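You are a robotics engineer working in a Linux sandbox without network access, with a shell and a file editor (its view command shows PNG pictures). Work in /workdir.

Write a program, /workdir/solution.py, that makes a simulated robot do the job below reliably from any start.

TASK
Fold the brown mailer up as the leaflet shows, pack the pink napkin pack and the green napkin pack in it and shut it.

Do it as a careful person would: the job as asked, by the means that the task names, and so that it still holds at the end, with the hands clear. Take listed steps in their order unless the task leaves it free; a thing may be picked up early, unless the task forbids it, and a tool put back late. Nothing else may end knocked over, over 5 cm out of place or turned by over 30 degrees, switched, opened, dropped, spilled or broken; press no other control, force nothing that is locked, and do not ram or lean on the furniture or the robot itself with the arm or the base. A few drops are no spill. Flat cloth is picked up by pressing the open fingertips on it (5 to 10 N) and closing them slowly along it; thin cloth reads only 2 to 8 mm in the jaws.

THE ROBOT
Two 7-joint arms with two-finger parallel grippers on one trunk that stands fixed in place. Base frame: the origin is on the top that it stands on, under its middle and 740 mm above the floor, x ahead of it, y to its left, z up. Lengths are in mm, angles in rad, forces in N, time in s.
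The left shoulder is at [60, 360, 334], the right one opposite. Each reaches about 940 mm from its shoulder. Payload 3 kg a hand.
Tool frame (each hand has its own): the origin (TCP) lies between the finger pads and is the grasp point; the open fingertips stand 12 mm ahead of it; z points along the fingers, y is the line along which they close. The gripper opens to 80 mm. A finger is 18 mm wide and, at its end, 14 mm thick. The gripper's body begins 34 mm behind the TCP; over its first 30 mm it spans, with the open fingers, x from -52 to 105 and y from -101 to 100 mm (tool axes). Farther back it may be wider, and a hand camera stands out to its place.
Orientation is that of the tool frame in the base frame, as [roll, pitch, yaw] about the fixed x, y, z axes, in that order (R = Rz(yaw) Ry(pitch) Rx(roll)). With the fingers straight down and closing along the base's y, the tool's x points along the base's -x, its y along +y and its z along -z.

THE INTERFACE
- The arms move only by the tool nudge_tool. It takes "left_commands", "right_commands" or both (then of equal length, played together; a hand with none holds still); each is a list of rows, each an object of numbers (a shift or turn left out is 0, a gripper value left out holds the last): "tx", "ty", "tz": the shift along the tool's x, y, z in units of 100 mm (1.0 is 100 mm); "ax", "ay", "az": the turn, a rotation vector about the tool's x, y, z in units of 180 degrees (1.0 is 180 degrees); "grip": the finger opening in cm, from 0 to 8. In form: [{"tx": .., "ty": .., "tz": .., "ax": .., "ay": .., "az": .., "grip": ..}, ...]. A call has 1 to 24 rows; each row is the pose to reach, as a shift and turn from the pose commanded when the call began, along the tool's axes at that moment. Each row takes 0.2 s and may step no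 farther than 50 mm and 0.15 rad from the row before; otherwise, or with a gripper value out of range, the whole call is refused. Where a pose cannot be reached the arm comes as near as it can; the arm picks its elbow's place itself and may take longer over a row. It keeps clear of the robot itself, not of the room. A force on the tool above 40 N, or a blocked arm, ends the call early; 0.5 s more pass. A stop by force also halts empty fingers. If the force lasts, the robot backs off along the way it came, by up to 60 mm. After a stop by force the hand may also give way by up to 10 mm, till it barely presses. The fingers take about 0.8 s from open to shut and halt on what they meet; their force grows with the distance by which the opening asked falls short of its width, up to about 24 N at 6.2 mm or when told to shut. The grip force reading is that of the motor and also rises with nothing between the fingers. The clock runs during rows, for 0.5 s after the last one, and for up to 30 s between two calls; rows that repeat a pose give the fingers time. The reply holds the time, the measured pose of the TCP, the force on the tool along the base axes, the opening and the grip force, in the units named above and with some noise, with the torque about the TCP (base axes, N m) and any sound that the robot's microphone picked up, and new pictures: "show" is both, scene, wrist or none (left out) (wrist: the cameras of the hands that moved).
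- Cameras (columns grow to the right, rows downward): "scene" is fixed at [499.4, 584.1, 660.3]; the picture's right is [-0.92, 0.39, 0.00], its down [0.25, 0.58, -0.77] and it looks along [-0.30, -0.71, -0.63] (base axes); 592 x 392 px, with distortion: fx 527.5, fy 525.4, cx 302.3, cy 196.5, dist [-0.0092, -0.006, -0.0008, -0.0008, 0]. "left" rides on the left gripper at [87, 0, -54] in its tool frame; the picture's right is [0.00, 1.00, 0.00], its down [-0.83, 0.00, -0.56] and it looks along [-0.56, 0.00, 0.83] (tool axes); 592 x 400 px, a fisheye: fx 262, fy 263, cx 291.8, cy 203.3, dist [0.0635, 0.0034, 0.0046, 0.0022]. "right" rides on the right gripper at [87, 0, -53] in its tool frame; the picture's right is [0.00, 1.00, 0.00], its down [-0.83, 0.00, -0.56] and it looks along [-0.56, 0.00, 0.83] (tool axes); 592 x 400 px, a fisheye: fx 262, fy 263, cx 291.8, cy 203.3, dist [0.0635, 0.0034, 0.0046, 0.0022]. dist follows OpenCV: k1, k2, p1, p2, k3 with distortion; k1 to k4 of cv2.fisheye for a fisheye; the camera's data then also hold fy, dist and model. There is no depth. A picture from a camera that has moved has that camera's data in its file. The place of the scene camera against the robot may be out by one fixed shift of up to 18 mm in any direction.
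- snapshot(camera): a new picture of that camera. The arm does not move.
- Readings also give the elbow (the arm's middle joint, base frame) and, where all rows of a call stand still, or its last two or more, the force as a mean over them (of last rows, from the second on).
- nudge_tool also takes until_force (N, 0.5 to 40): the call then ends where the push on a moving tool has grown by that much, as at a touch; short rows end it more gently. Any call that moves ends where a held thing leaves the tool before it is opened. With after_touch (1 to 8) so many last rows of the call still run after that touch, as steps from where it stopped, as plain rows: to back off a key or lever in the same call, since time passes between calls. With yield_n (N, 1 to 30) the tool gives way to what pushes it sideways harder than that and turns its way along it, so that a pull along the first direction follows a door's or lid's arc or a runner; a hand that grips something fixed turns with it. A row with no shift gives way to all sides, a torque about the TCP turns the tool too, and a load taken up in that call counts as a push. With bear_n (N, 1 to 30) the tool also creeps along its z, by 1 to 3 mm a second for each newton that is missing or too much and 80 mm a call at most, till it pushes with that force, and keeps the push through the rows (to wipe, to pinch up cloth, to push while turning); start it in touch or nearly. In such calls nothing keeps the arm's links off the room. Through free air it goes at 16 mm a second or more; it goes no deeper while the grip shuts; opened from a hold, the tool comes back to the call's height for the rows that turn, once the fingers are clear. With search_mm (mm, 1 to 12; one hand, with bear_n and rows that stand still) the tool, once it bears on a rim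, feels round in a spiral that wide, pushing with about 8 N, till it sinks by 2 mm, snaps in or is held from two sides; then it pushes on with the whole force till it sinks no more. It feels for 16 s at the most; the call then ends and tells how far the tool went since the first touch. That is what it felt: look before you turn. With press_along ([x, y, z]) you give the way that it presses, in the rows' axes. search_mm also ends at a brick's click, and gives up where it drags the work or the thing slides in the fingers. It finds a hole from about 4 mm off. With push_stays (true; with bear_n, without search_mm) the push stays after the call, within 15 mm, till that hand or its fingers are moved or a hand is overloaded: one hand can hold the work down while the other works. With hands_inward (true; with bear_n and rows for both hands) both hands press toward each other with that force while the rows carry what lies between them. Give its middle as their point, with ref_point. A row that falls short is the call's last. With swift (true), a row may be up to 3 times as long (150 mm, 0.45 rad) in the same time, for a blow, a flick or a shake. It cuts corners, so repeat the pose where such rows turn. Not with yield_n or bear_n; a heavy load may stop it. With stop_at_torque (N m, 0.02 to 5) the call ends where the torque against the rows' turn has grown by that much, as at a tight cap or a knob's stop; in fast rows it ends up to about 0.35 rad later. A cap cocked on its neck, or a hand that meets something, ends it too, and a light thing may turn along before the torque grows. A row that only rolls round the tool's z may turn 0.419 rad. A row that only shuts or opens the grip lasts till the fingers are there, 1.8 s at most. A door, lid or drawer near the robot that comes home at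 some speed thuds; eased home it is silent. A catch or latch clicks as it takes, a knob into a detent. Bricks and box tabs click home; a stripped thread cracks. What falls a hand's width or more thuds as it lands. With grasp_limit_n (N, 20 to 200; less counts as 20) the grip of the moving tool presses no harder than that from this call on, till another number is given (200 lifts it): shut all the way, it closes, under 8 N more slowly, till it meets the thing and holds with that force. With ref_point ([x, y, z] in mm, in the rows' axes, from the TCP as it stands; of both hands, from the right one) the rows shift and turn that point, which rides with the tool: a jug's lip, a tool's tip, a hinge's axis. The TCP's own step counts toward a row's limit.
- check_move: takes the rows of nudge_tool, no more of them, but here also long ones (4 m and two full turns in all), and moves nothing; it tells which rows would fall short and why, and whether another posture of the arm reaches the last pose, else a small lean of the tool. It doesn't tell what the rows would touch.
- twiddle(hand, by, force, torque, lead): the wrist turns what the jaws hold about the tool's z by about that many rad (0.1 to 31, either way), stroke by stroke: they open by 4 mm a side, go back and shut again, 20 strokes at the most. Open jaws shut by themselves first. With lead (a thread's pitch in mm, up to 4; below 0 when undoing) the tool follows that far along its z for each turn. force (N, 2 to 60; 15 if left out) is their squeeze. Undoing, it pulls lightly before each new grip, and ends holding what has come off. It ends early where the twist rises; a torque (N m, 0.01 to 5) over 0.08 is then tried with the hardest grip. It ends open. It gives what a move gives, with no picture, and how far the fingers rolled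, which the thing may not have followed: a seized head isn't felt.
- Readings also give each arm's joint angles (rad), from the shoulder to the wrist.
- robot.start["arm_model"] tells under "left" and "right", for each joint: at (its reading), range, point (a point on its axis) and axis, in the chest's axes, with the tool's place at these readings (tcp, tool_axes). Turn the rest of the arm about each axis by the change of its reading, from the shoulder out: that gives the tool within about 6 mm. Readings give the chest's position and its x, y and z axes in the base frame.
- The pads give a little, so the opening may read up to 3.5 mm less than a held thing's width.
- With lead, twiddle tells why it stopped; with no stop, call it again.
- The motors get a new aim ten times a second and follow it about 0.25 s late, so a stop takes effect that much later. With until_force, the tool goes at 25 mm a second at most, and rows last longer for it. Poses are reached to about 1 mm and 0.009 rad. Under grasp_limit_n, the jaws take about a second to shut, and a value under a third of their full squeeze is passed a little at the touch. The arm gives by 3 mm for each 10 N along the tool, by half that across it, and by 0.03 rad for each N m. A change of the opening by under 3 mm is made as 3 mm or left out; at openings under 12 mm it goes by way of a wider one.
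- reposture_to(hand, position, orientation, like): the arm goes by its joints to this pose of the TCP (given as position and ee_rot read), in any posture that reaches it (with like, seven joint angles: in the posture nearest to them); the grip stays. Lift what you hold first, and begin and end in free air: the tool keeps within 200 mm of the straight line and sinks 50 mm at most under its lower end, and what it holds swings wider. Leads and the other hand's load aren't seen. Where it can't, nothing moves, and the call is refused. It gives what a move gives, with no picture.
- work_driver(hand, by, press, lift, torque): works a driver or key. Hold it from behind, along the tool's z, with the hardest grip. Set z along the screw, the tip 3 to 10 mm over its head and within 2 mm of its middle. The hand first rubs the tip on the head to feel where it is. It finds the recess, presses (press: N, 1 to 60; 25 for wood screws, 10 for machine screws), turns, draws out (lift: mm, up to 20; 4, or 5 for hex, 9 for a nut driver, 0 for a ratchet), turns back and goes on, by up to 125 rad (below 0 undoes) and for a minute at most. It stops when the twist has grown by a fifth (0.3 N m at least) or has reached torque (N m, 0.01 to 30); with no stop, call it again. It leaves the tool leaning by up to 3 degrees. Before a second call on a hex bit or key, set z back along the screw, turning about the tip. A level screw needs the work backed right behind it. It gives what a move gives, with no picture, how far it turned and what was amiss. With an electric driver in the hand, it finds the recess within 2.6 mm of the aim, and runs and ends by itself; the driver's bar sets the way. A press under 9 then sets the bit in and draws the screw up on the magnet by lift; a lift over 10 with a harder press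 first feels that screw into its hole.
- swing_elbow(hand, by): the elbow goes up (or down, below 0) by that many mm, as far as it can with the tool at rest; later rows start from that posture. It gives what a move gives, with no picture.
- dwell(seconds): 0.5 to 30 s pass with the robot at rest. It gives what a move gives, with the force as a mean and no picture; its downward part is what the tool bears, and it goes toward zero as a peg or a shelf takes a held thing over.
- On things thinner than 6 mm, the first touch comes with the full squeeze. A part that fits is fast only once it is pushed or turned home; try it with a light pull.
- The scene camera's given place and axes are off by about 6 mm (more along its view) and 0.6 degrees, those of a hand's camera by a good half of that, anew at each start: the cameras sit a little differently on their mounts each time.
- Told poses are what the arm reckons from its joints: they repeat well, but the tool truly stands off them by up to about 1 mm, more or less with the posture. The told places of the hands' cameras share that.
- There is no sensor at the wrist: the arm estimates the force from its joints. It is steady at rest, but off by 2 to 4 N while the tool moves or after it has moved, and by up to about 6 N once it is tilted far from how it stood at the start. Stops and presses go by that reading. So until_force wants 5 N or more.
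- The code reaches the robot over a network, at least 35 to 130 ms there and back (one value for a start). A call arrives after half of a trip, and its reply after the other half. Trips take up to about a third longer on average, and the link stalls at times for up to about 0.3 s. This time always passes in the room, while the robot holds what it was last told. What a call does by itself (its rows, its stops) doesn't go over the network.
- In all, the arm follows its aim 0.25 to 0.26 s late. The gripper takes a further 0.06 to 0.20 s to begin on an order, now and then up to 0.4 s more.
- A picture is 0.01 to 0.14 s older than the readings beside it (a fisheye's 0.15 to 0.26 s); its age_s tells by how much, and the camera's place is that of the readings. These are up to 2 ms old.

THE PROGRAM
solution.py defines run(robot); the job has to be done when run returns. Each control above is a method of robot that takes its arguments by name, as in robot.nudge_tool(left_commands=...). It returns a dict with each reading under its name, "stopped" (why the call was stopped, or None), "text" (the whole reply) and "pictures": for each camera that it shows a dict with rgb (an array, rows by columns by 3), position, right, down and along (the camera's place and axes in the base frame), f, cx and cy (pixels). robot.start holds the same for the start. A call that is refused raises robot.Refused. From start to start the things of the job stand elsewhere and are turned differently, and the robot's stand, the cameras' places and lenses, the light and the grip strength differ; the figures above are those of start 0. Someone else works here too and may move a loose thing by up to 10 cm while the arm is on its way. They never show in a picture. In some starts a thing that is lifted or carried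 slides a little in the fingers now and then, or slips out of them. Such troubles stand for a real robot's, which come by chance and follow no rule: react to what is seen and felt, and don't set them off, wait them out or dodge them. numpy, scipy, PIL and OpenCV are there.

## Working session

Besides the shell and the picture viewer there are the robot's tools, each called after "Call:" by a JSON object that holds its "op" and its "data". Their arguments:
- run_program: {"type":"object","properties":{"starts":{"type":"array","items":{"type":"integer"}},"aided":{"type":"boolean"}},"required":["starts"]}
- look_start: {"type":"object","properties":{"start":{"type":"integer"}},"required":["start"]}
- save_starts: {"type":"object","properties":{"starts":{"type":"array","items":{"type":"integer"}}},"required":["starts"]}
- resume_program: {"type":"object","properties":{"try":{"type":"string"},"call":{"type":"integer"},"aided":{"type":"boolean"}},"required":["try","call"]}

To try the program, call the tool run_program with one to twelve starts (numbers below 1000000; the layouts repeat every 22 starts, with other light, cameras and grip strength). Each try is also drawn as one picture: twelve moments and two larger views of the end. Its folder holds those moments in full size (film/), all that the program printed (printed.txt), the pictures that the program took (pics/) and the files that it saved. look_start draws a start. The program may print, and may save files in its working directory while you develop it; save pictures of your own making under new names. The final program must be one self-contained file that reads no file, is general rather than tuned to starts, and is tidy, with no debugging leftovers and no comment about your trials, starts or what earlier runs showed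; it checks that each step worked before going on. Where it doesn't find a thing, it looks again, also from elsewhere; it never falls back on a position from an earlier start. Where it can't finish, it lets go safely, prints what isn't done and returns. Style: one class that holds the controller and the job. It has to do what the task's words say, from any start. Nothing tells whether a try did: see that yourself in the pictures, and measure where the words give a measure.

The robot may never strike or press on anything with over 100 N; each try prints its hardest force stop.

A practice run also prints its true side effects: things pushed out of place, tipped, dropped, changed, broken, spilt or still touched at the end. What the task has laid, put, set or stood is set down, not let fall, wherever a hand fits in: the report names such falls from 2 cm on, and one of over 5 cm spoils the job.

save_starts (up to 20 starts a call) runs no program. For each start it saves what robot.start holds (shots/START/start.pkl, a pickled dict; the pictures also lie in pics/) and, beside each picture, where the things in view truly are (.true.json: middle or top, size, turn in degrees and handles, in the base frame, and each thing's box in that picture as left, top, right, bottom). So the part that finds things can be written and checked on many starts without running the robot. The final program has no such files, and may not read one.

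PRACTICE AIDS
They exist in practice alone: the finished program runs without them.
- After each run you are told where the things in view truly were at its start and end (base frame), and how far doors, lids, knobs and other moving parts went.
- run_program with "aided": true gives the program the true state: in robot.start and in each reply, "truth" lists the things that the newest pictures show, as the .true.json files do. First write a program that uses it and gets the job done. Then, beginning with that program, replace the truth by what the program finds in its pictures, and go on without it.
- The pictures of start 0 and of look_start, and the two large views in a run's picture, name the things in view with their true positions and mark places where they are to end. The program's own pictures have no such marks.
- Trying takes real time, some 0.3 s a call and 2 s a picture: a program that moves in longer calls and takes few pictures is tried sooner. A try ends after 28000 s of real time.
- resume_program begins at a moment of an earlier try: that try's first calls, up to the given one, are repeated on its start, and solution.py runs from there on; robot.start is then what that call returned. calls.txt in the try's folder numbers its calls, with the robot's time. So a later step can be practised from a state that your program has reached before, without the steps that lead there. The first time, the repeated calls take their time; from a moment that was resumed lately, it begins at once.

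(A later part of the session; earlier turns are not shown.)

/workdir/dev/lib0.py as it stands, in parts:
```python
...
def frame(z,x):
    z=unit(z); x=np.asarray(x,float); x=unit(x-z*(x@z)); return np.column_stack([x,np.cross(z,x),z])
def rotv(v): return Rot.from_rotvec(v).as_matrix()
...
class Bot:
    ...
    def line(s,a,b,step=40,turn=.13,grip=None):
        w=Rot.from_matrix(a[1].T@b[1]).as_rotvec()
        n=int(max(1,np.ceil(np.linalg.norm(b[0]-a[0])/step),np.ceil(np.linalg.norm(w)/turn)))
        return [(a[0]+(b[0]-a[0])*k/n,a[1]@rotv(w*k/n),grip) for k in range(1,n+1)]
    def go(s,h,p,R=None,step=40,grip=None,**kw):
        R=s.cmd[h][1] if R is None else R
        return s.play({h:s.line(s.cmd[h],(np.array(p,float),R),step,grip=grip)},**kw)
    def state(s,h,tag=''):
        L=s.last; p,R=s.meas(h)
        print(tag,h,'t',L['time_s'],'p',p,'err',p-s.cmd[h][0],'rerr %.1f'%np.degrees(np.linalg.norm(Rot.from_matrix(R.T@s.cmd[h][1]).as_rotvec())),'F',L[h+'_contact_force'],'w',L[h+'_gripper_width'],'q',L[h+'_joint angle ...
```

Call:
{"op": "run_program", "data": {"starts": [20], "aided": true}}

```text
start 20: the program ran to its end; ended at 8 s after 8 calls; force stops 0; side effects: none; picture: runs/004_start20/film.png
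truly, at the start (base frame, mm): brown mailer middle [57.0, -189.0, 2.0], turned -93.0 degrees; pink napkin pack middle [8.0, 134.0, 8.0], turned -28.0 degrees; brown mailer inside top [61.0, -189.0, 3.0], turned -93.0 degrees; green napkin pack middle [181.0, -534.0, 8.0], turned 34.0 degrees; mailer leaflet middle [475.0, -311.0, 133.0], turned -100.0 degrees; brown mailer tuck flap middle [315.0, -204.0, 2.0], turned to -0.0 degrees (shut 90.0, open 0.0); brown mailer left lid wing middle [240.0, -91.0, 2.0], turned to 0.0 degrees (shut 90.0, open 0.0)
truly, at the end (base frame, mm): brown mailer middle [57.0, -189.0, 2.0], turned -93.0 degrees; pink napkin pack middle [8.0, 134.0, 8.0], turned -28.0 degrees; brown mailer inside top [61.0, -189.0, 3.0], turned -93.0 degrees; green napkin pack middle [181.0, -534.0, 8.0], turned 34.0 degrees; mailer leaflet middle [475.0, -311.0, 133.0], turned -100.0 degrees; brown mailer tuck flap middle [315.0, -204.0, 2.0], turned to -0.0 degrees (shut 90.0, open 0.0); brown mailer right lid wing middle [227.0, -308.0, 2.0], turned to 0.0 degrees (shut 90.0, open 0.0); brown mailer lid middle [232.0, -199.0, 2.0], turned to -0.0 degrees (shut 90.0, open 0.0); brown mailer right back ear middle [137.0, -315.0, 2.0], turned to 0.0 degrees (shut 90.0, open 0.0); brown mailer back wall middle [145.0, -194.0, 2.0], turned to -0.0 degrees (shut 90.0, open 0.0); brown mailer left lid wing middle [240.0, -91.0, 2.0], turned to 0.0 degrees (shut 90.0, open 0.0); brown mailer left back ear middle [151.0, -73.0, 2.0], turned to 0.0 degrees (shut 90.0, open 0.0); brown mailer right outer wall middle [49.0, -317.0, 2.0], turned to -0.0 degrees (shut 90.0, open 0.0); brown mailer left outer wall middle [65.0, -61.0, 2.0], turned to -0.0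 degrees (shut 90.0, open 0.0); brown mailer right front ear middle [-37.0, -305.0, 2.0], turned to -0.0 degrees (shut 90.0, open 0.0); brown mailer front wall middle [-31.0, -184.0, 2.0], turned to 0.0 degrees (shut 90.0, open 0.0)
truly, parts that move: brown mailer tuck flap turns from 90 (shut) to 0 (open) degrees: -0 at the start, -0 to -0 on the way, -0 at the end; brown mailer left lid wing turns from 90 (shut) to 0 (open) degrees: 0 at the start, 0 to 0 on the way, 0 at the end; brown mailer lid turns from 90 (shut) to 0 (open) degrees: -0 at the start, -0 to -0 on the way, -0 at the end; brown mailer right lid wing turns from 90 (shut) to 0 (open) degrees: 0 at the start, 0 to 0 on the way, 0 at the end; brown mailer back wall turns from 90 (shut) to 0 (open) degrees: -0 at the start, -0 to -0 on the way, -0 at the end; brown mailer right back ear turns from 90 (shut) to 0 (open) degrees: 0 at the start, 0 to 0 on the way, 0 at the end; brown mailer left back ear turns from 90 (shut) to 0 (open) degrees: 0 at the start, 0 to 0 on the way, 0 at the end; brown mailer right outer wall turns from 90 (shut) to 0 (open) degrees: -0 at the start, -0 to -0 on the way, -0 at the end
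-534.0, 8.0], 'size': [105.0, 52.0, 16.0], 'yaw': 34.0, 'tilt': 0, 'foot_top_z': [0.0, 16.0]}, {'name': 'mailer leaflet', 'centre': [475.0, -311.0, 133.0], 'size': [420.0, 193.0, 265.0], 'yaw': -100.0, 'tilt': 0, 'foot_top_z': [0.0, 265.0]}, {'name': 'brown mailer tuck flap', 'centre': [315.0, -204.0, 2.0], 'handles': [[333.0, -206.0, 2.0]], 'moves': 'turns', 'axis': [-0.06, -1.0, 0.0], 'pivot': [289.0, -203.0, 2.0], 'now': -0.0, 'shut_open': [90.0, 0.0]}, {'name': 'brown mailer right lid wing', 'centre': [227.0, -308.0, 2.0], 'handles': [[238.0, -329.0, 2.0]], 'moves': 'turns', 'axis': [-1.0, 0.06, 0.0], 'pivot': [225.0, -286.0, 2.0], 'now': 0.0, 'shut_open': [90.0, 0.0]}, {'name': 'brown mailer lid', 'centre': [232.0, -199.0, 2.0], 'moves': 'turns', 'axis': [-0.06, -1.0, 0.0], 'pivot': [175.0, -196.0, 2.0], 'now': -0.0, 'shut_open': [90.0, 0.0]}, {'name': 'brown mailer right back ear', 'centre': [137.0, -315.0, 2.0], 'handles': [[132.0, -336.0, 2.0]], 'moves': 'turns', 'axis': [-1.0, 0.06, 0.0], 'pivot': [140.0, -289.0, 2.0], 'now': 0.0, 'shut_open': [90.0, 0.0]}, {'name': 'brown mailer back wall', 'centre': [145.0, -194.0, 2.0], 'moves': 'turns', 'axis': [-0.06, -1.0, 0.0], 'pivot': [116.0, -192.0, 2.0], 'now': -0.0, 'shut_open': [90.0, 0.0]}, {'name': 'brown mailer left lid wing', 'centre': [240.0, -91.0, 2.0], 'handles': [[253.0, -72.0, 2.0]], 'moves': 'turns', 'axis': [1.0, -0.06, 0.0], 'pivot': [236.0, -113.0, 2.0], 'now': 0.0, 'shut_open': [90.0, 0.0]}, {'name': 'brown mailer left back ear', 'centre': [151.0, -73.0, 2.0], 'handles': [[149.0, -52.0, 2.0]], 'moves': 'turns', 'axis': [1.0, -0.06, 0.0], 'pivot': [152.0, -100.0, 2.0], 'now': 0.0, 'shut_open': [90.0, 0.0]}, {'name': 'brown mailer right outer wall', 'centre': [49.0, -317.0, 2.0], 'moves': 'turns', 'axis':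 [-1.0, 0.06, 0.0], 'pivot': [51.0, -287.0, 2.0], 'now': -0.0, 'shut_open': [90.0, 0.0]}, {'name': 'brown mailer left outer wall', 'centre': [65.0, -61.0, 2.0], 'moves': 'turns', 'axis': [1.0, -0.06, 0.0], 'pivot': [63.0, -91.0, 2.0], 'now': -0.0, 'shut_open': [90.0, 0.0]}, {'name': 'brown mailer right front ear', 'centre': [-37.0, -305.0, 2.0], 'handles': [[-35.0, -326.0, 2.0]], 'moves': 'turns', 'axis': [-1.0, 0.06, 0.0], 'pivot': [-38.0, -278.0, 2.0], 'now': -0.0, 'shut_open': [90.0, 0.0]}, {'name': 'brown mailer front wall', 'centre': [-31.0, -184.0, 2.0], 'moves': 'turns', 'axis': [0.06, 1.0, 0.0], 'pivot': [-2.0, -185.0, 2.0], 'now': 0.0, 'shut_open': [90.0, 0.0]}], 'pictures': {}}
```

```bash
cd /workdir/runs/004_start20; ls . pics film; cut -c1-900 printed.txt; cat calls.txt
```

```text
.:
calls.txt
film
film.png
pics
printed.txt
solution.py

film:
00_0s.png
01_0s.png
02_0s.png
03_5s.png
04_5s.png
05_5s.png
06_5s.png
07_5s.png
08_5s.png
09_8s.png
10_8s.png
11_8s.png

pics:
000_left.json
000_left.png
000_right.json
000_right.png
000_scene.json
000_scene.png
003_left.json
003_left.png
003_scene.json
003_scene.png
004_left.json
004_left.png
005_left.json
005_left.png
006_left.json
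006_left.png
007_right.json
007_right.png
time_s: 1.4
left_position: [499.7, -27.3, 399.9]
left_ee_rot: [3.141, 0.002, -3.141]
left_contact_force: [0.4, 0.0, 0.2]
left_wrist_torque: [-0.19, 0.03, 0.07]
left_gripper_width: 79.9
left_grip_force: 0.0
left_joint angles: [0.604, 0.077, 0.122, 1.796, -0.01, 1.267, 0.73]
left_elbow: [141.9, 291.0, 642.8]
right_position: [69.2, -779.7, 287.8]
right_ee_rot: [3.14, 0.0, -3.142]
right_contact_force: [0.1, 0.1, 0.0]
right_wrist_torque: [-0.02, 0.05, -0.01]
right_gripper_width: 79.9
right_grip_force: 0.0
right_joint angles: [-1.552, -0.33, 0.002, 2.546, 0.002, 0.927, -1.552]
right_elbow: [60.0, -335.0, 660.0]
left joints allow a turn about the tool's z of: [4.363, -1.222]
chest position: [0.1, -0.0, 333.9]
chest axes: [[1.0, 0.0, 0.0], [0.0, 1.0, 0.0], [0.0, 0.0, 1.0]]
['stopped', 'text', 'time_s', 'left_position', 'left_ee_rot', 'left_contact_force', 'left_wrist_torque', 'left_gripper_width', 'left_grip_force', 'left_joint angles', 'left_elbow', 'right_position', 'right_ee_rot', 'right_contact_force', 'right_wrist_torque', 'right_gripper_width', 'right_grip_force', 'right_joint angles', 'right_elbow', "left joints allow a turn about the tool's z of", 'chest position', 'chest axes', 'truth', 'pictures']
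 left t 3.4 p [ 330.4 -200.1  400.3] err [ 0.4 -0.1  0.3] rerr 0.1 F [-0.2, -0.6, -0.7] w 79.9 q [0.838, 0.204, 0.316, 1.639, -0.068, 1.311, 1.166]
 left t 4.5 p [ 329.7 -230.6  300.7] err [-0.3 -0.6  0.7] rerr 0.4 F [-0.7, -1.1, 1.6] w 79.9 q [0.916, 0.271, 0.3, 1.852, -0.408, 0.918, 1.257]
time_s: 4.5
left_position: [329.7, -230.6, 300.7]
left_ee_rot: [-3.14, 0.286, 2.965]
left_contact_force: [-0.7, -1.1, 1.6]
left_wrist_torque: [0.03, -0.2, 0.02]
left_gripper_width: 79.9
left_grip_force: 0.1
left_joint angles: [0.916, 0.271, 0.3, 1.852, -0.408, 0.918, 1.257]
left_elbow: [137.9, 218.2, 618.0]
right_position: [69.1, -779.7, 287.9]
right_ee_rot: [3.14, 0.0, -3.142]
right_contact_force: [-0.1, 0.4, 0.4]
right_wrist_torque: [-0.03, 0.0, -0.02]
right_gripper_width: 79.9
right_grip_force: 0.0
right_joint angles: [-1.552, -0.33, 0.002, 2.546, 0.002, 0.927, -1.55]
right_elbow: [60.0, -335.0, 660.0]
left joints allow a turn about the tool's z of: [5.061, -0.873]
chest position: [0.1, -0.0, 333.9]
chest axes: [[1.0, 0.0, 0.0], [0.0, 1.0, 0.0], [0.0, 0.0, 1.0]]
[{'name': 'brown mailer', 'centre': [57.0, -189.0, 2.0], 'size': [196.0, 118.0, 3.0], 'yaw': -93.0, 'tilt': 0, 'foot_top_z': [0.0, 3.0]}, {'name': 'pink napkin pack', 'centre': [8.0, 134.0, 8.0], 'size': [105.0, 52.0, 16.0], 'yaw': -28.0, 'tilt': 0, 'foot_top_z': [0.0, 16.0]}, {'name': 'brown mailer inside', 'top': [61.0, -189.0, 3.0], 'size': [152.0, 91.0], 'yaw': -93.0}, {'name': 'green napkin pack', 'centre': [181.0, -534.0, 8.0], 'size': [105.0, 52.0, 16.0], 'yaw': 34.0, 'tilt': 0, 'foot_top_z': [0.0, 16.0]}, {'name': 'mailer leaflet', 'centre': [475.0, -311.0, 133.0], 'size': [420.0, 193.0, 265.0], 'yaw': -100.0, 'tilt': 0, 'foot_top_z': [0.0, 265.0]}, {'name': 'brown mailer tuck flap', 'centre': [315.0, -204.0, 2.0],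 'handles': [[333.0, -206.0, 2.0]], 'moves': 'turns', 'axis': [-0.06, -1.0, 0.0], 'pivot': [289.0, -203.0, 2.0], 'now': -0.0, 'shut_open': [90.0, 0.0]}, {'name': 'brown
 left t 5.5 p [ 349.6 -200.7  230.6] err [-0.4 -0.7  0.6] rerr 0.1 F [-1.0, -0.6, -0.1] w 79.9 q [0.986, 0.278, 0.178, 2.058, -0.855, 0.672, 1.628]
 left t 6.7 p [ 370.3 -289.7  229.8] err [ 0.3  0.3 -0.2] rerr 0.5 F [-0.1, 1.0, 0.5] w 79.9 q [1.031, 0.529, 0.195, 1.679, -0.801, 0.812, 1.546]
 left t 7.9 p [ 350.1 -290.5  150.5] err [ 0.1 -0.5  0.5] rerr 0.2 F [-1.0, -0.8, 0.7] w 79.9 q [1.086, 0.635, 0.148, 1.707, -0.902, 0.714, 1.698]
taken [{'name': 'brown mailer', 'centre': [57.0, -189.0, 2.0], 'size': [196.0, 118.0, 3.0], 'yaw': -93.0, 'tilt': 0, 'foot_top_z': [0.0, 3.0]}, {'name': 'pink napkin pack', 'centre': [8.0, 134.0, 8.0], 'size': [105.0, 52.0, 16.0], 'yaw': -28.0, 'tilt': 0, 'foot_top_z': [0.0, 16.0]}, {'name': 'brown mailer inside', 'top': [61.0, -189.0, 3.0], 'size': [152.0, 91.0], 'yaw': -93.0}, {'name': 'green napkin pack', 'centre': [181.0, -534.0, 8.0], 'size': [105.0, 52.0, 16.0], 'yaw': 34.0, 'tilt': 0, 'foot_top_z': [0.0, 16.0]}, {'name': 'mailer leaflet', 'centre': [475.0, -311.0, 133.0], 'size': [420.0, 193.0, 265.0], 'yaw': -100.0, 'tilt': 0, 'foot_top_z': [0.0, 265.0]}, {'name': 'brown mailer tuck flap', 'centre': [315.0, -204.0, 2.0], 'handles': [[333.0, -206.0, 2.0]], 'moves': 'turns', 'axis': [-0.06, -1.0, 0.0], 'pivot': [289.0, -203.0, 2.0], 'now': -0.0, 'shut_open': [90.0, 0.0]}, {'name': 
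{'stopped': None, 'text': 'left hand would fall short: row 1 (row 1: the arm would meet the other arm; short by 820.0 mm and 0.0 rad; no clear posture reaches the last pose from here)', 'left hand would fall short': 'row 1 (row 1: the arm would meet the other arm; short by 820.0 mm and 0.0 rad; no clear posture reaches the last pose from here)', 'truth': [{'name': 'brown mailer', 'centre': [57.0, -189.0, 2.0], 'size': [196.0, 118.0, 3.0], 'yaw': -93.0, 'tilt': 0, 'foot_top_z': [0.0, 3.0]}, {'name': 'pink napkin pack', 'centre': [8.0, 134.0, 8.0], 'size': [105.0, 52.0, 16.0], 'yaw': -28.0, 'tilt': 0, 'foot_top_z': [0.0, 16.0]}, {'name': 'brown mailer inside', 'top': [61.0, -189.0, 3.0], 'size': [152.0, 91.0], 'yaw': -93.0}, {'name': 'green napkin pack', 'centre': [181.0, -534.0, 8.0], 'size': [105.0, 52.0, 16.0], 'yaw': 34.0, 'tilt': 0, 'foot_top_z': [0.0, 16.0]}, {'name': 'mailer leaflet
1 1.4 s nudge_tool
2 3.4 s nudge_tool
3 4.5 s nudge_tool
4 5.5 s nudge_tool
5 6.7 s nudge_tool
6 7.9 s nudge_tool
7 8.1 s snapshot
8 8.2 s check_move
```

View /workdir/runs/004_start20/film.png

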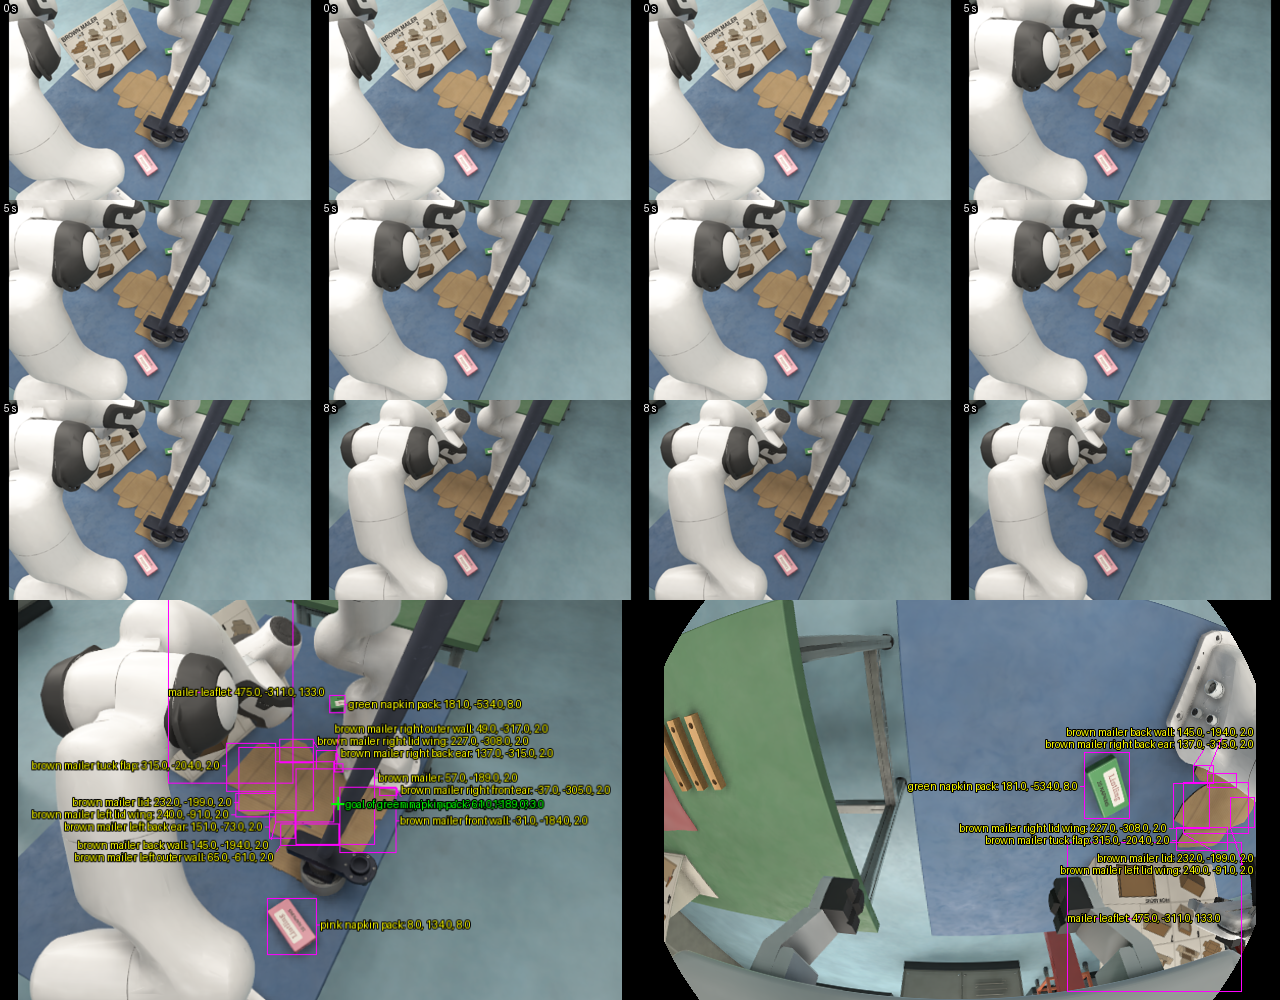

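```bash
cd /workdir/runs/004_start20/pics; python3 -c "
import cv2, numpy as np
ims=[cv2.resize(cv2.imread(f'00{i}_left.png')[::-1,::-1],None,fx=1.6,fy=1.6,interpolation=cv2.INTER_CUBIC) for i in (3,4,5,6)]
cv2.imwrite('/workdir/v/a.png',np.vstack([np.hstack(ims[:2]),np.hstack(ims[2:])]))
"
```

```text
(no output)
```

View /workdir/v/a.png

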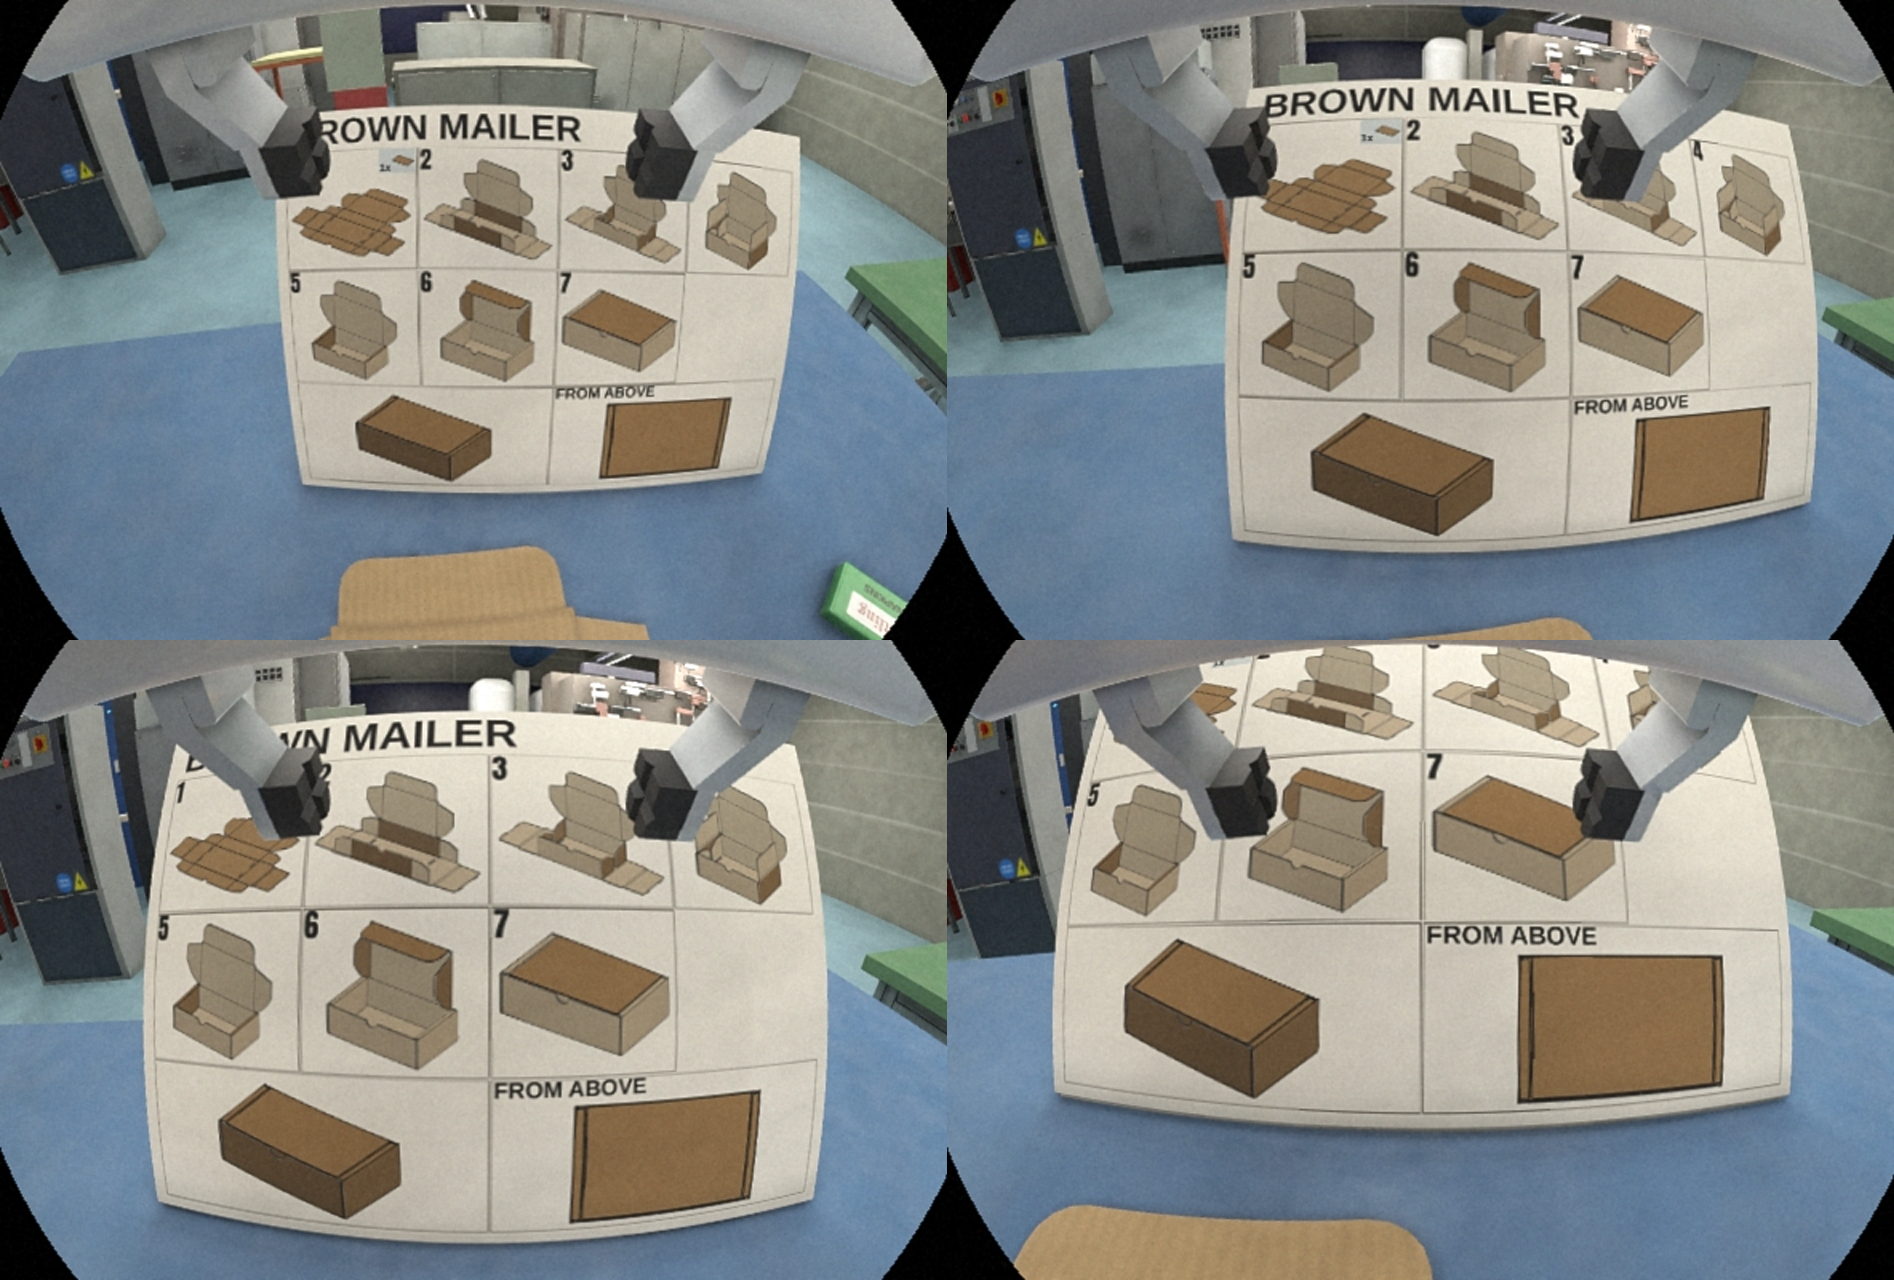

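```bash
cd /workdir/dev && cat > e2.py <<'E'
def camframe(along,xhint):
    # tool frame whose camera looks along `along`
    C=frame(along,xhint)
    return C@rotv([0,np.radians(34.1),0])
def run(robot):
    b=Bot(robot)
    def look(h,c,along,xh):
        R=camframe(along,xh); p=np.array(c,float)-R@[87,0,-54]
        b.go(h,p,R); rep=b.go(h,p,R,show='wrist'); b.state(h); return rep
    b.go('right',[450,-450,315])
    look('left',[290,-32,330],[0,0,-1],[-1,-0.5,0])
    look('left',[290,80,200],[0,0,-1],[-1,-0.5,0])
    look('left',[290,-140,200],[0,0,-1],[-1,-0.5,0])
    look('left',[200,0,230],[-0.35,0,-1],[-1,-0.9,0])
    look('left',[400,150,330],[0,0,-1],[-1,-0.9,0])
    b.go('left',[500,200,300],frame([0,0,-1],[-1,0,0]))
    b.go('right',[500,-150,250],frame([0,0,-1],[-1,0,0]))
    look('left',[500,150,280],[0,-1,0],[0,0,-1])
    look('left',[500,60,280],[0,-1,0],[0,0,-1])
    b.go('right',[500,-150,250],frame([0,0,-1],[0,1,0]))
    look('left',[500,60,280],[0,-1,0],[0,0,-1])
    b.go('right',[500,-150,250],frame([0,0,-1],[0,-1,0]),grip=0) if False else None
    b.go('right',[500,-150,250],frame([0,0,-1],[-1,0,0]),grip=0)
    b.go('right',[500,-100,250],frame([0,0,-1],[0,-1,0]),grip=0)
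    look('left',[500,40,280],[0,-1,0],[0,0,-1])
E
cat lib0.py e2.py > ../solution.py
```

```text
(no output)
```

Call:
{"op": "run_program", "data": {"starts": [18], "aided": true}}

```text
start 18: the program ran to its end; ended at 41 s after 24 calls; force stops 1, the hardest at 48 N; side effects: none; picture: runs/005_start18/film.png
truly, at the start (base frame, mm): brown mailer middle [273.0, -32.0, 2.0], turned 86.0 degrees; pink napkin pack middle [264.0, -484.0, 8.0], turned -18.0 degrees; brown mailer inside top [269.0, -32.0, 3.0], turned 86.0 degrees; green napkin pack middle [283.0, 312.0, 8.0], turned -13.0 degrees; brown mailer right front ear middle [369.0, 82.0, 2.0], turned to -0.0 degrees (shut 90.0, open 0.0); brown mailer front wall middle [361.0, -38.0, 2.0], turned to 0.0 degrees (shut 90.0, open 0.0); brown mailer left front ear middle [352.0, -159.0, 2.0], turned to -0.0 degrees (shut 90.0, open 0.0); brown mailer right wall top middle [285.0, 128.0, 2.0], turned to 0.0 degrees (shut 90.0, open 0.0); brown mailer right inner wall middle [287.0, 161.0, 2.0], turned to 0.0 degrees (shut 90.0, open 0.0); brown mailer right outer wall middle [282.0, 96.0, 2.0], turned to -0.0 degrees (shut 90.0, open 0.0); brown mailer left inner wall middle [260.0, -225.0, 2.0], turned to 0.0 degrees (shut 90.0, open 0.0); brown mailer left wall top middle [262.0, -193.0, 2.0], turned to 0.0 degrees (shut 90.0, open 0.0); brown mailer left outer wall middle [264.0, -160.0, 2.0], turned to -0.0 degrees (shut 90.0, open 0.0)
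truly, at the end (base frame, mm): brown mailer middle [273.0, -32.0, 2.0], turned 86.0 degrees; pink napkin pack middle [264.0, -484.0, 8.0], turned -18.0 degrees; brown mailer inside top [269.0, -32.0, 3.0], turned 86.0 degrees; green napkin pack middle [283.0, 312.0, 8.0], turned -13.0 degrees; brown mailer left front ear middle [352.0, -159.0, 2.0], turned to -0.0 degrees (shut 90.0, open 0.0); brown mailer front wall middle [361.0, -38.0, 2.0], turned to 0.0 degrees (shut 90.0, open 0.0); brown mailer left outer wall middle [264.0, -160.0, 2.0], turned to -0.0 degrees (shut 90.0, open 0.0); brown mailer left wall top middle [262.0, -193.0, 2.0], turned to 0.0 degrees (shut 90.0, open 0.0); brown mailer right front ear middle [369.0, 82.0, 2.0], turned to -0.0 degrees (shut 90.0, open 0.0); brown mailer left inner wall middle [260.0, -225.0, 2.0], turned to 0.0 degrees (shut 90.0, open 0.0); brown mailer right outer wall middle [282.0, 96.0, 2.0], turned to -0.0 degrees (shut 90.0, open 0.0); brown mailer left back ear middle [178.0, -147.0, 2.0], turned to 0.0 degrees (shut 90.0, open 0.0); brown mailer right wall top middle [285.0, 128.0, 2.0], turned to 0.0 degrees (shut 90.0, open 0.0); brown mailer back wall middle [185.0, -26.0, 2.0], turned to -0.0 degrees (shut 90.0, open 0.0); brown mailer right inner wall middle [287.0, 161.0, 2.0], turned to 0.0 degrees (shut 90.0, open 0.0)
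truly, parts that move: brown mailer right front ear turns from 90 (shut) to 0 (open) degrees: -0 at the start, -0 to -0 on the way, -0 at the end; brown mailer front wall turns from 90 (shut) to 0 (open) degrees: 0 at the start, 0 to 0 on the way, 0 at the end; brown mailer left front ear turns from 90 (shut) to 0 (open) degrees: -0 at the start, -0 to -0 on the way, -0 at the end; brown mailer right wall top turns from 90 (shut) to 0 (open) degrees: 0 at the start, 0 to 0 on the way, 0 at the end; brown mailer right inner wall turns from 90 (shut) to 0 (open) degrees: 0 at the start, 0 to 0 on the way, 0 at the end; brown mailer right outer wall turns from 90 (shut) to 0 (open) degrees: -0 at the start, -0 to -0 on the way, -0 at the end; brown mailer left inner wall turns from 90 (shut) to 0 (open) degrees: 0 at the start, 0 to 0 on the way, 0 at the end; brown mailer left wall top turns from 90 (shut) to 0 (open) degrees: 0 at the start, 0 to 0 on the way, 0 at the end
 left t 4.8 p [327.5 -13.3 236.2] err [ 0.1  0.  -0.3] rerr 0.3 F [-0.3, 0.1, -0.7] w 80.1 q [0.476, -0.005, 0.284, 2.353, 0.63, 1.112, 0.841]
 left t 7.3 p [327.6  98.6 106.4] err [ 0.2 -0.1 -0.1] rerr 0.3 F [-0.3, 1.2, -0.9] w 80.1 q [0.387, 0.133, 0.208, 2.587, 0.66, 0.86, 0.508]
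 left t 10.0 p [ 327.6 -121.3  106.5] err [ 0.2  0.  -0. ] rerr 0.3 F [1.1, 1.3, -0.4] w 80.1 q [0.613, 0.468, 0.328, 2.114, 0.623, 0.812, 0.887]
 left t 12.9 p [198.   29.3 131.5] err [ 0.4  0.5 -0.3] rerr 0.3 F [-0.8, 0.6, -1.0] w 80.1 q [0.459, 0.038, 0.398, 2.707, 1.094, 0.981, 0.785]
 left t 17.4 p [431.1 177.2 236.6] err [ 0.1 -0.7  0.1] rerr 0.3 F [0.9, -0.5, -1.4] w 80.1 q [0.154, -0.073, 0.105, 2.417, 0.534, 1.206, 0.696]
 left t 26.5 p [500.4  56.8 321.9] err [0.4 0.3 0.1] rerr 0.1 F [-0.7, 1.7, -2.0] w 80.1 q [0.677, -0.113, -0.265, 2.386, 1.272, 0.887, -2.046]
 left t 28.6 p [499.9 -34.1 322. ] err [-0.1 -0.6  0.2] rerr 0.1 F [0.0, 2.2, -3.2] w 80.1 q [0.756, 0.009, -0.162, 2.253, 1.377, 0.775, -1.993]
 left t 33.5 p [499.9 -34.1 322.1] err [-0.1 -0.6  0.3] rerr 0.1 F [0.0, 2.2, -3.3] w 80.1 q [0.756, 0.009, -0.162, 2.253, 1.375, 0.775, -1.993]
STOP stopped in row 8 (left hand): the force on the tool passed its limit at 48 N (the readings are from after the stop) (hand on the other arm); the commanded pose is now the measured one
 left t 40.7 p [480.3 -62.3 323.6] err [-19.7  -8.8   1.8] rerr 2.9 F [-4.7, 7.0, -0.1] w 80.1 q [0.778, 0.023, -0.127, 2.236, 1.375, 0.782, -1.969]
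```

```bash
cd /workdir/runs/005_start18/pics; ls *.png; python3 -c "
import cv2, numpy as np, glob
fs=sorted(glob.glob('*_left.png'))[1:]
ims=[cv2.imread(f) for f in fs]
while len(ims)%3: ims.append(ims[0]*0)
cv2.imwrite('/workdir/v/a.png',np.vstack([np.hstack(ims[i:i+3]) for i in range(0,len(ims),3)]))
"
```

```text
000_left.png
000_right.png
000_scene.png
003_left.png
006_left.png
008_left.png
011_left.png
013_left.png
019_left.png
021_left.png
025_left.png
030_left.png
```

View /workdir/v/a.png

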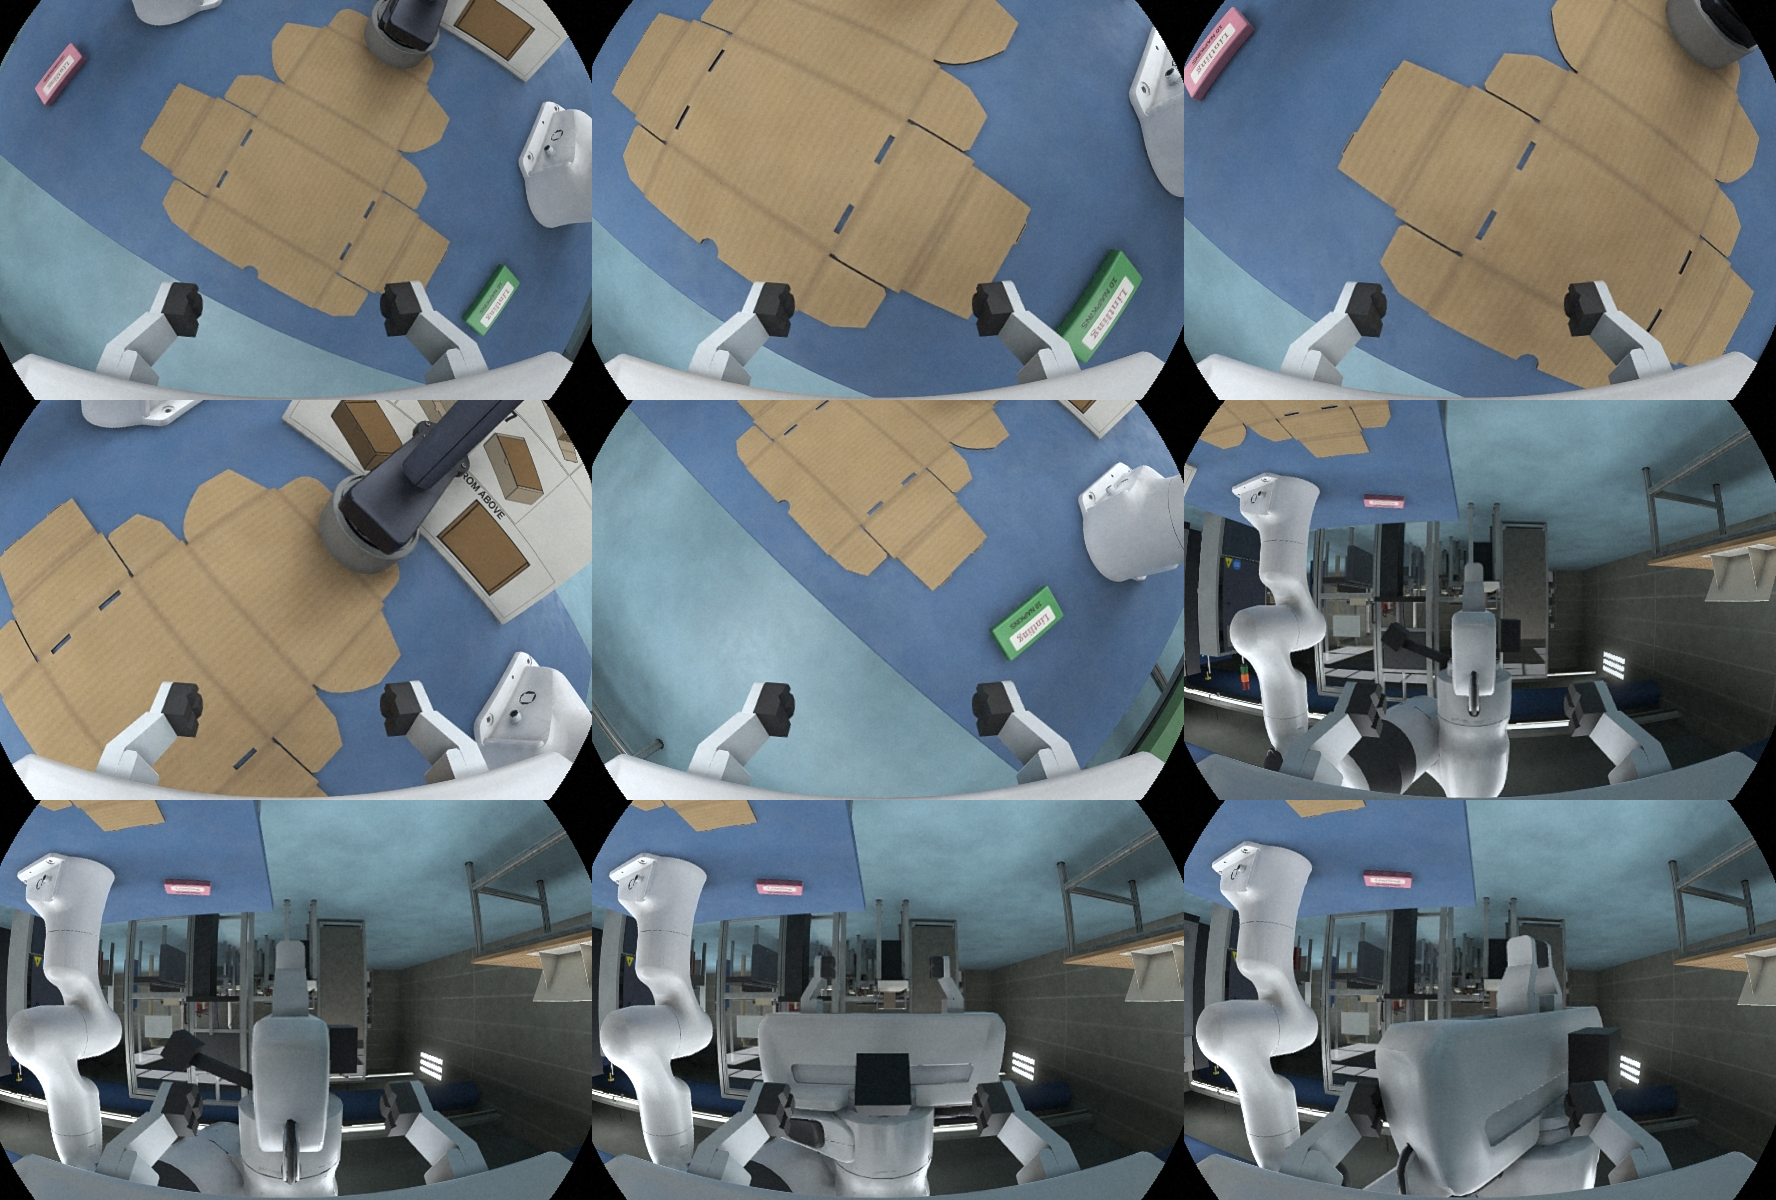

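```bash
cd /workdir/dev && cat > cam.py <<'E'
import numpy as np, cv2, json
def load(f):
    c=json.load(open(f.replace('.png','.json'))); c['rgb']=cv2.imread(f)[:,:,::-1].copy(); return c
def project(c,P):
    P=np.asarray(P,float); d=P-np.array(c['position'])
    x=d@np.array(c['right']); y=d@np.array(c['down']); z=d@np.array(c['along']); k=c['dist']
    if c['model']=='fisheye':
        r=np.hypot(x,y)+1e-9; t=np.arctan2(r,z); t2=t*t
        s=t*(1+t2*(k[0]+t2*(k[1]+t2*(k[2]+t2*k[3]))))/r
        u,v=x*s,y*s
    else:
        z=np.maximum(z,1); x=x/z;y=y/z;r2=x*x+y*y; g=1+r2*(k[0]+r2*(k[1]+r2*k[4]))
        u=x*g+2*k[2]*x*y+k[3]*(r2+2*x*x); v=y*g+k[2]*(r2+2*y*y)+2*k[3]*x*y
    return np.stack([c['cx']+c['f']*u,c['cy']+c['fy']*v],-1)
def rect(c,o,ex,ey,xr,yr,s):
    xs=np.arange(xr[0],xr[1],1/s); ys=np.arange(yr[1],yr[0],-1/s)
    X,Y=np.meshgrid(xs,ys); P=np.array(o)+X[...,None]*np.array(ex)+Y[...,None]*np.array(ey)
    uv=project(c,P).astype(np.float32)
    return cv2.remap(c['rgb'],uv[...,0],uv[...,1],cv2.INTER_CUBIC)
def grid(im,xr,yr,s,st=20):
    im=im.copy(); o=im.copy()
    for x in range(int(np.ceil(xr[0]/st))*st,xr[1],st):
        u=int((x-xr[0])*s); cv2.line(o,(u,0),(u,im.shape[0]),(255,255,0),1); cv2.putText(im,str(x),(u+1,12),0,.35,(255,255,255),1);cv2.putText(o,str(x),(u+1,12),0,.35,(255,255,255),1)
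    for y in range(int(np.ceil(yr[0]/st))*st,yr[1],st):
        v=int((yr[1]-y)*s); cv2.line(o,(0,v),(im.shape[1],v),(255,255,0),1); cv2.putText(im,str(y),(0,v-1),0,.35,(255,255,255),1);cv2.putText(o,str(y),(0,v-1),0,.35,(255,255,255),1)
    return cv2.addWeighted(im,.8,o,.2,0)
E
python3 - <<'E'
from cam import *
a=np.radians(86); ex=[np.cos(a),np.sin(a),0]; ey=[-np.sin(a),np.cos(a),0]; o=[273,-32,3]
d='../runs/005_start18/pics/'
A=grid(rect(load(d+'006_left.png'),o,ex,ey,(-10,240),(-130,130),3.6),(-10,240),(-130,130),3.6)
B=grid(rect(load(d+'011_left.png'),o,ex,ey,(-140,140),(40,300),3.6),(-140,140),(40,300),3.6)
cv2.imwrite('../v/a.png',np.hstack([A,B])[:,:,::-1])
# side view of hand: tool at (500,-150,250) x=-X
c=load(d+'021_left.png'); 
A=grid(rect(c,[500,-150,250],[-1,0,0],[0,0,1],(-80,130),(-20,170),4),(-80,130),(-20,170),4,10)
c=load(d+'025_left.png'); 
B=grid(rect(c,[500,-150,250],[1,0,0],[0,0,1],(-120,120),(-20,170),4),(-120,120),(-20,170),4,10)
cv2.imwrite('../v/b.png',np.clip(np.hstack([A,B])[:,:,::-1]*1.5,0,255).astype(np.uint8))
E
```

```text
(no output)
```

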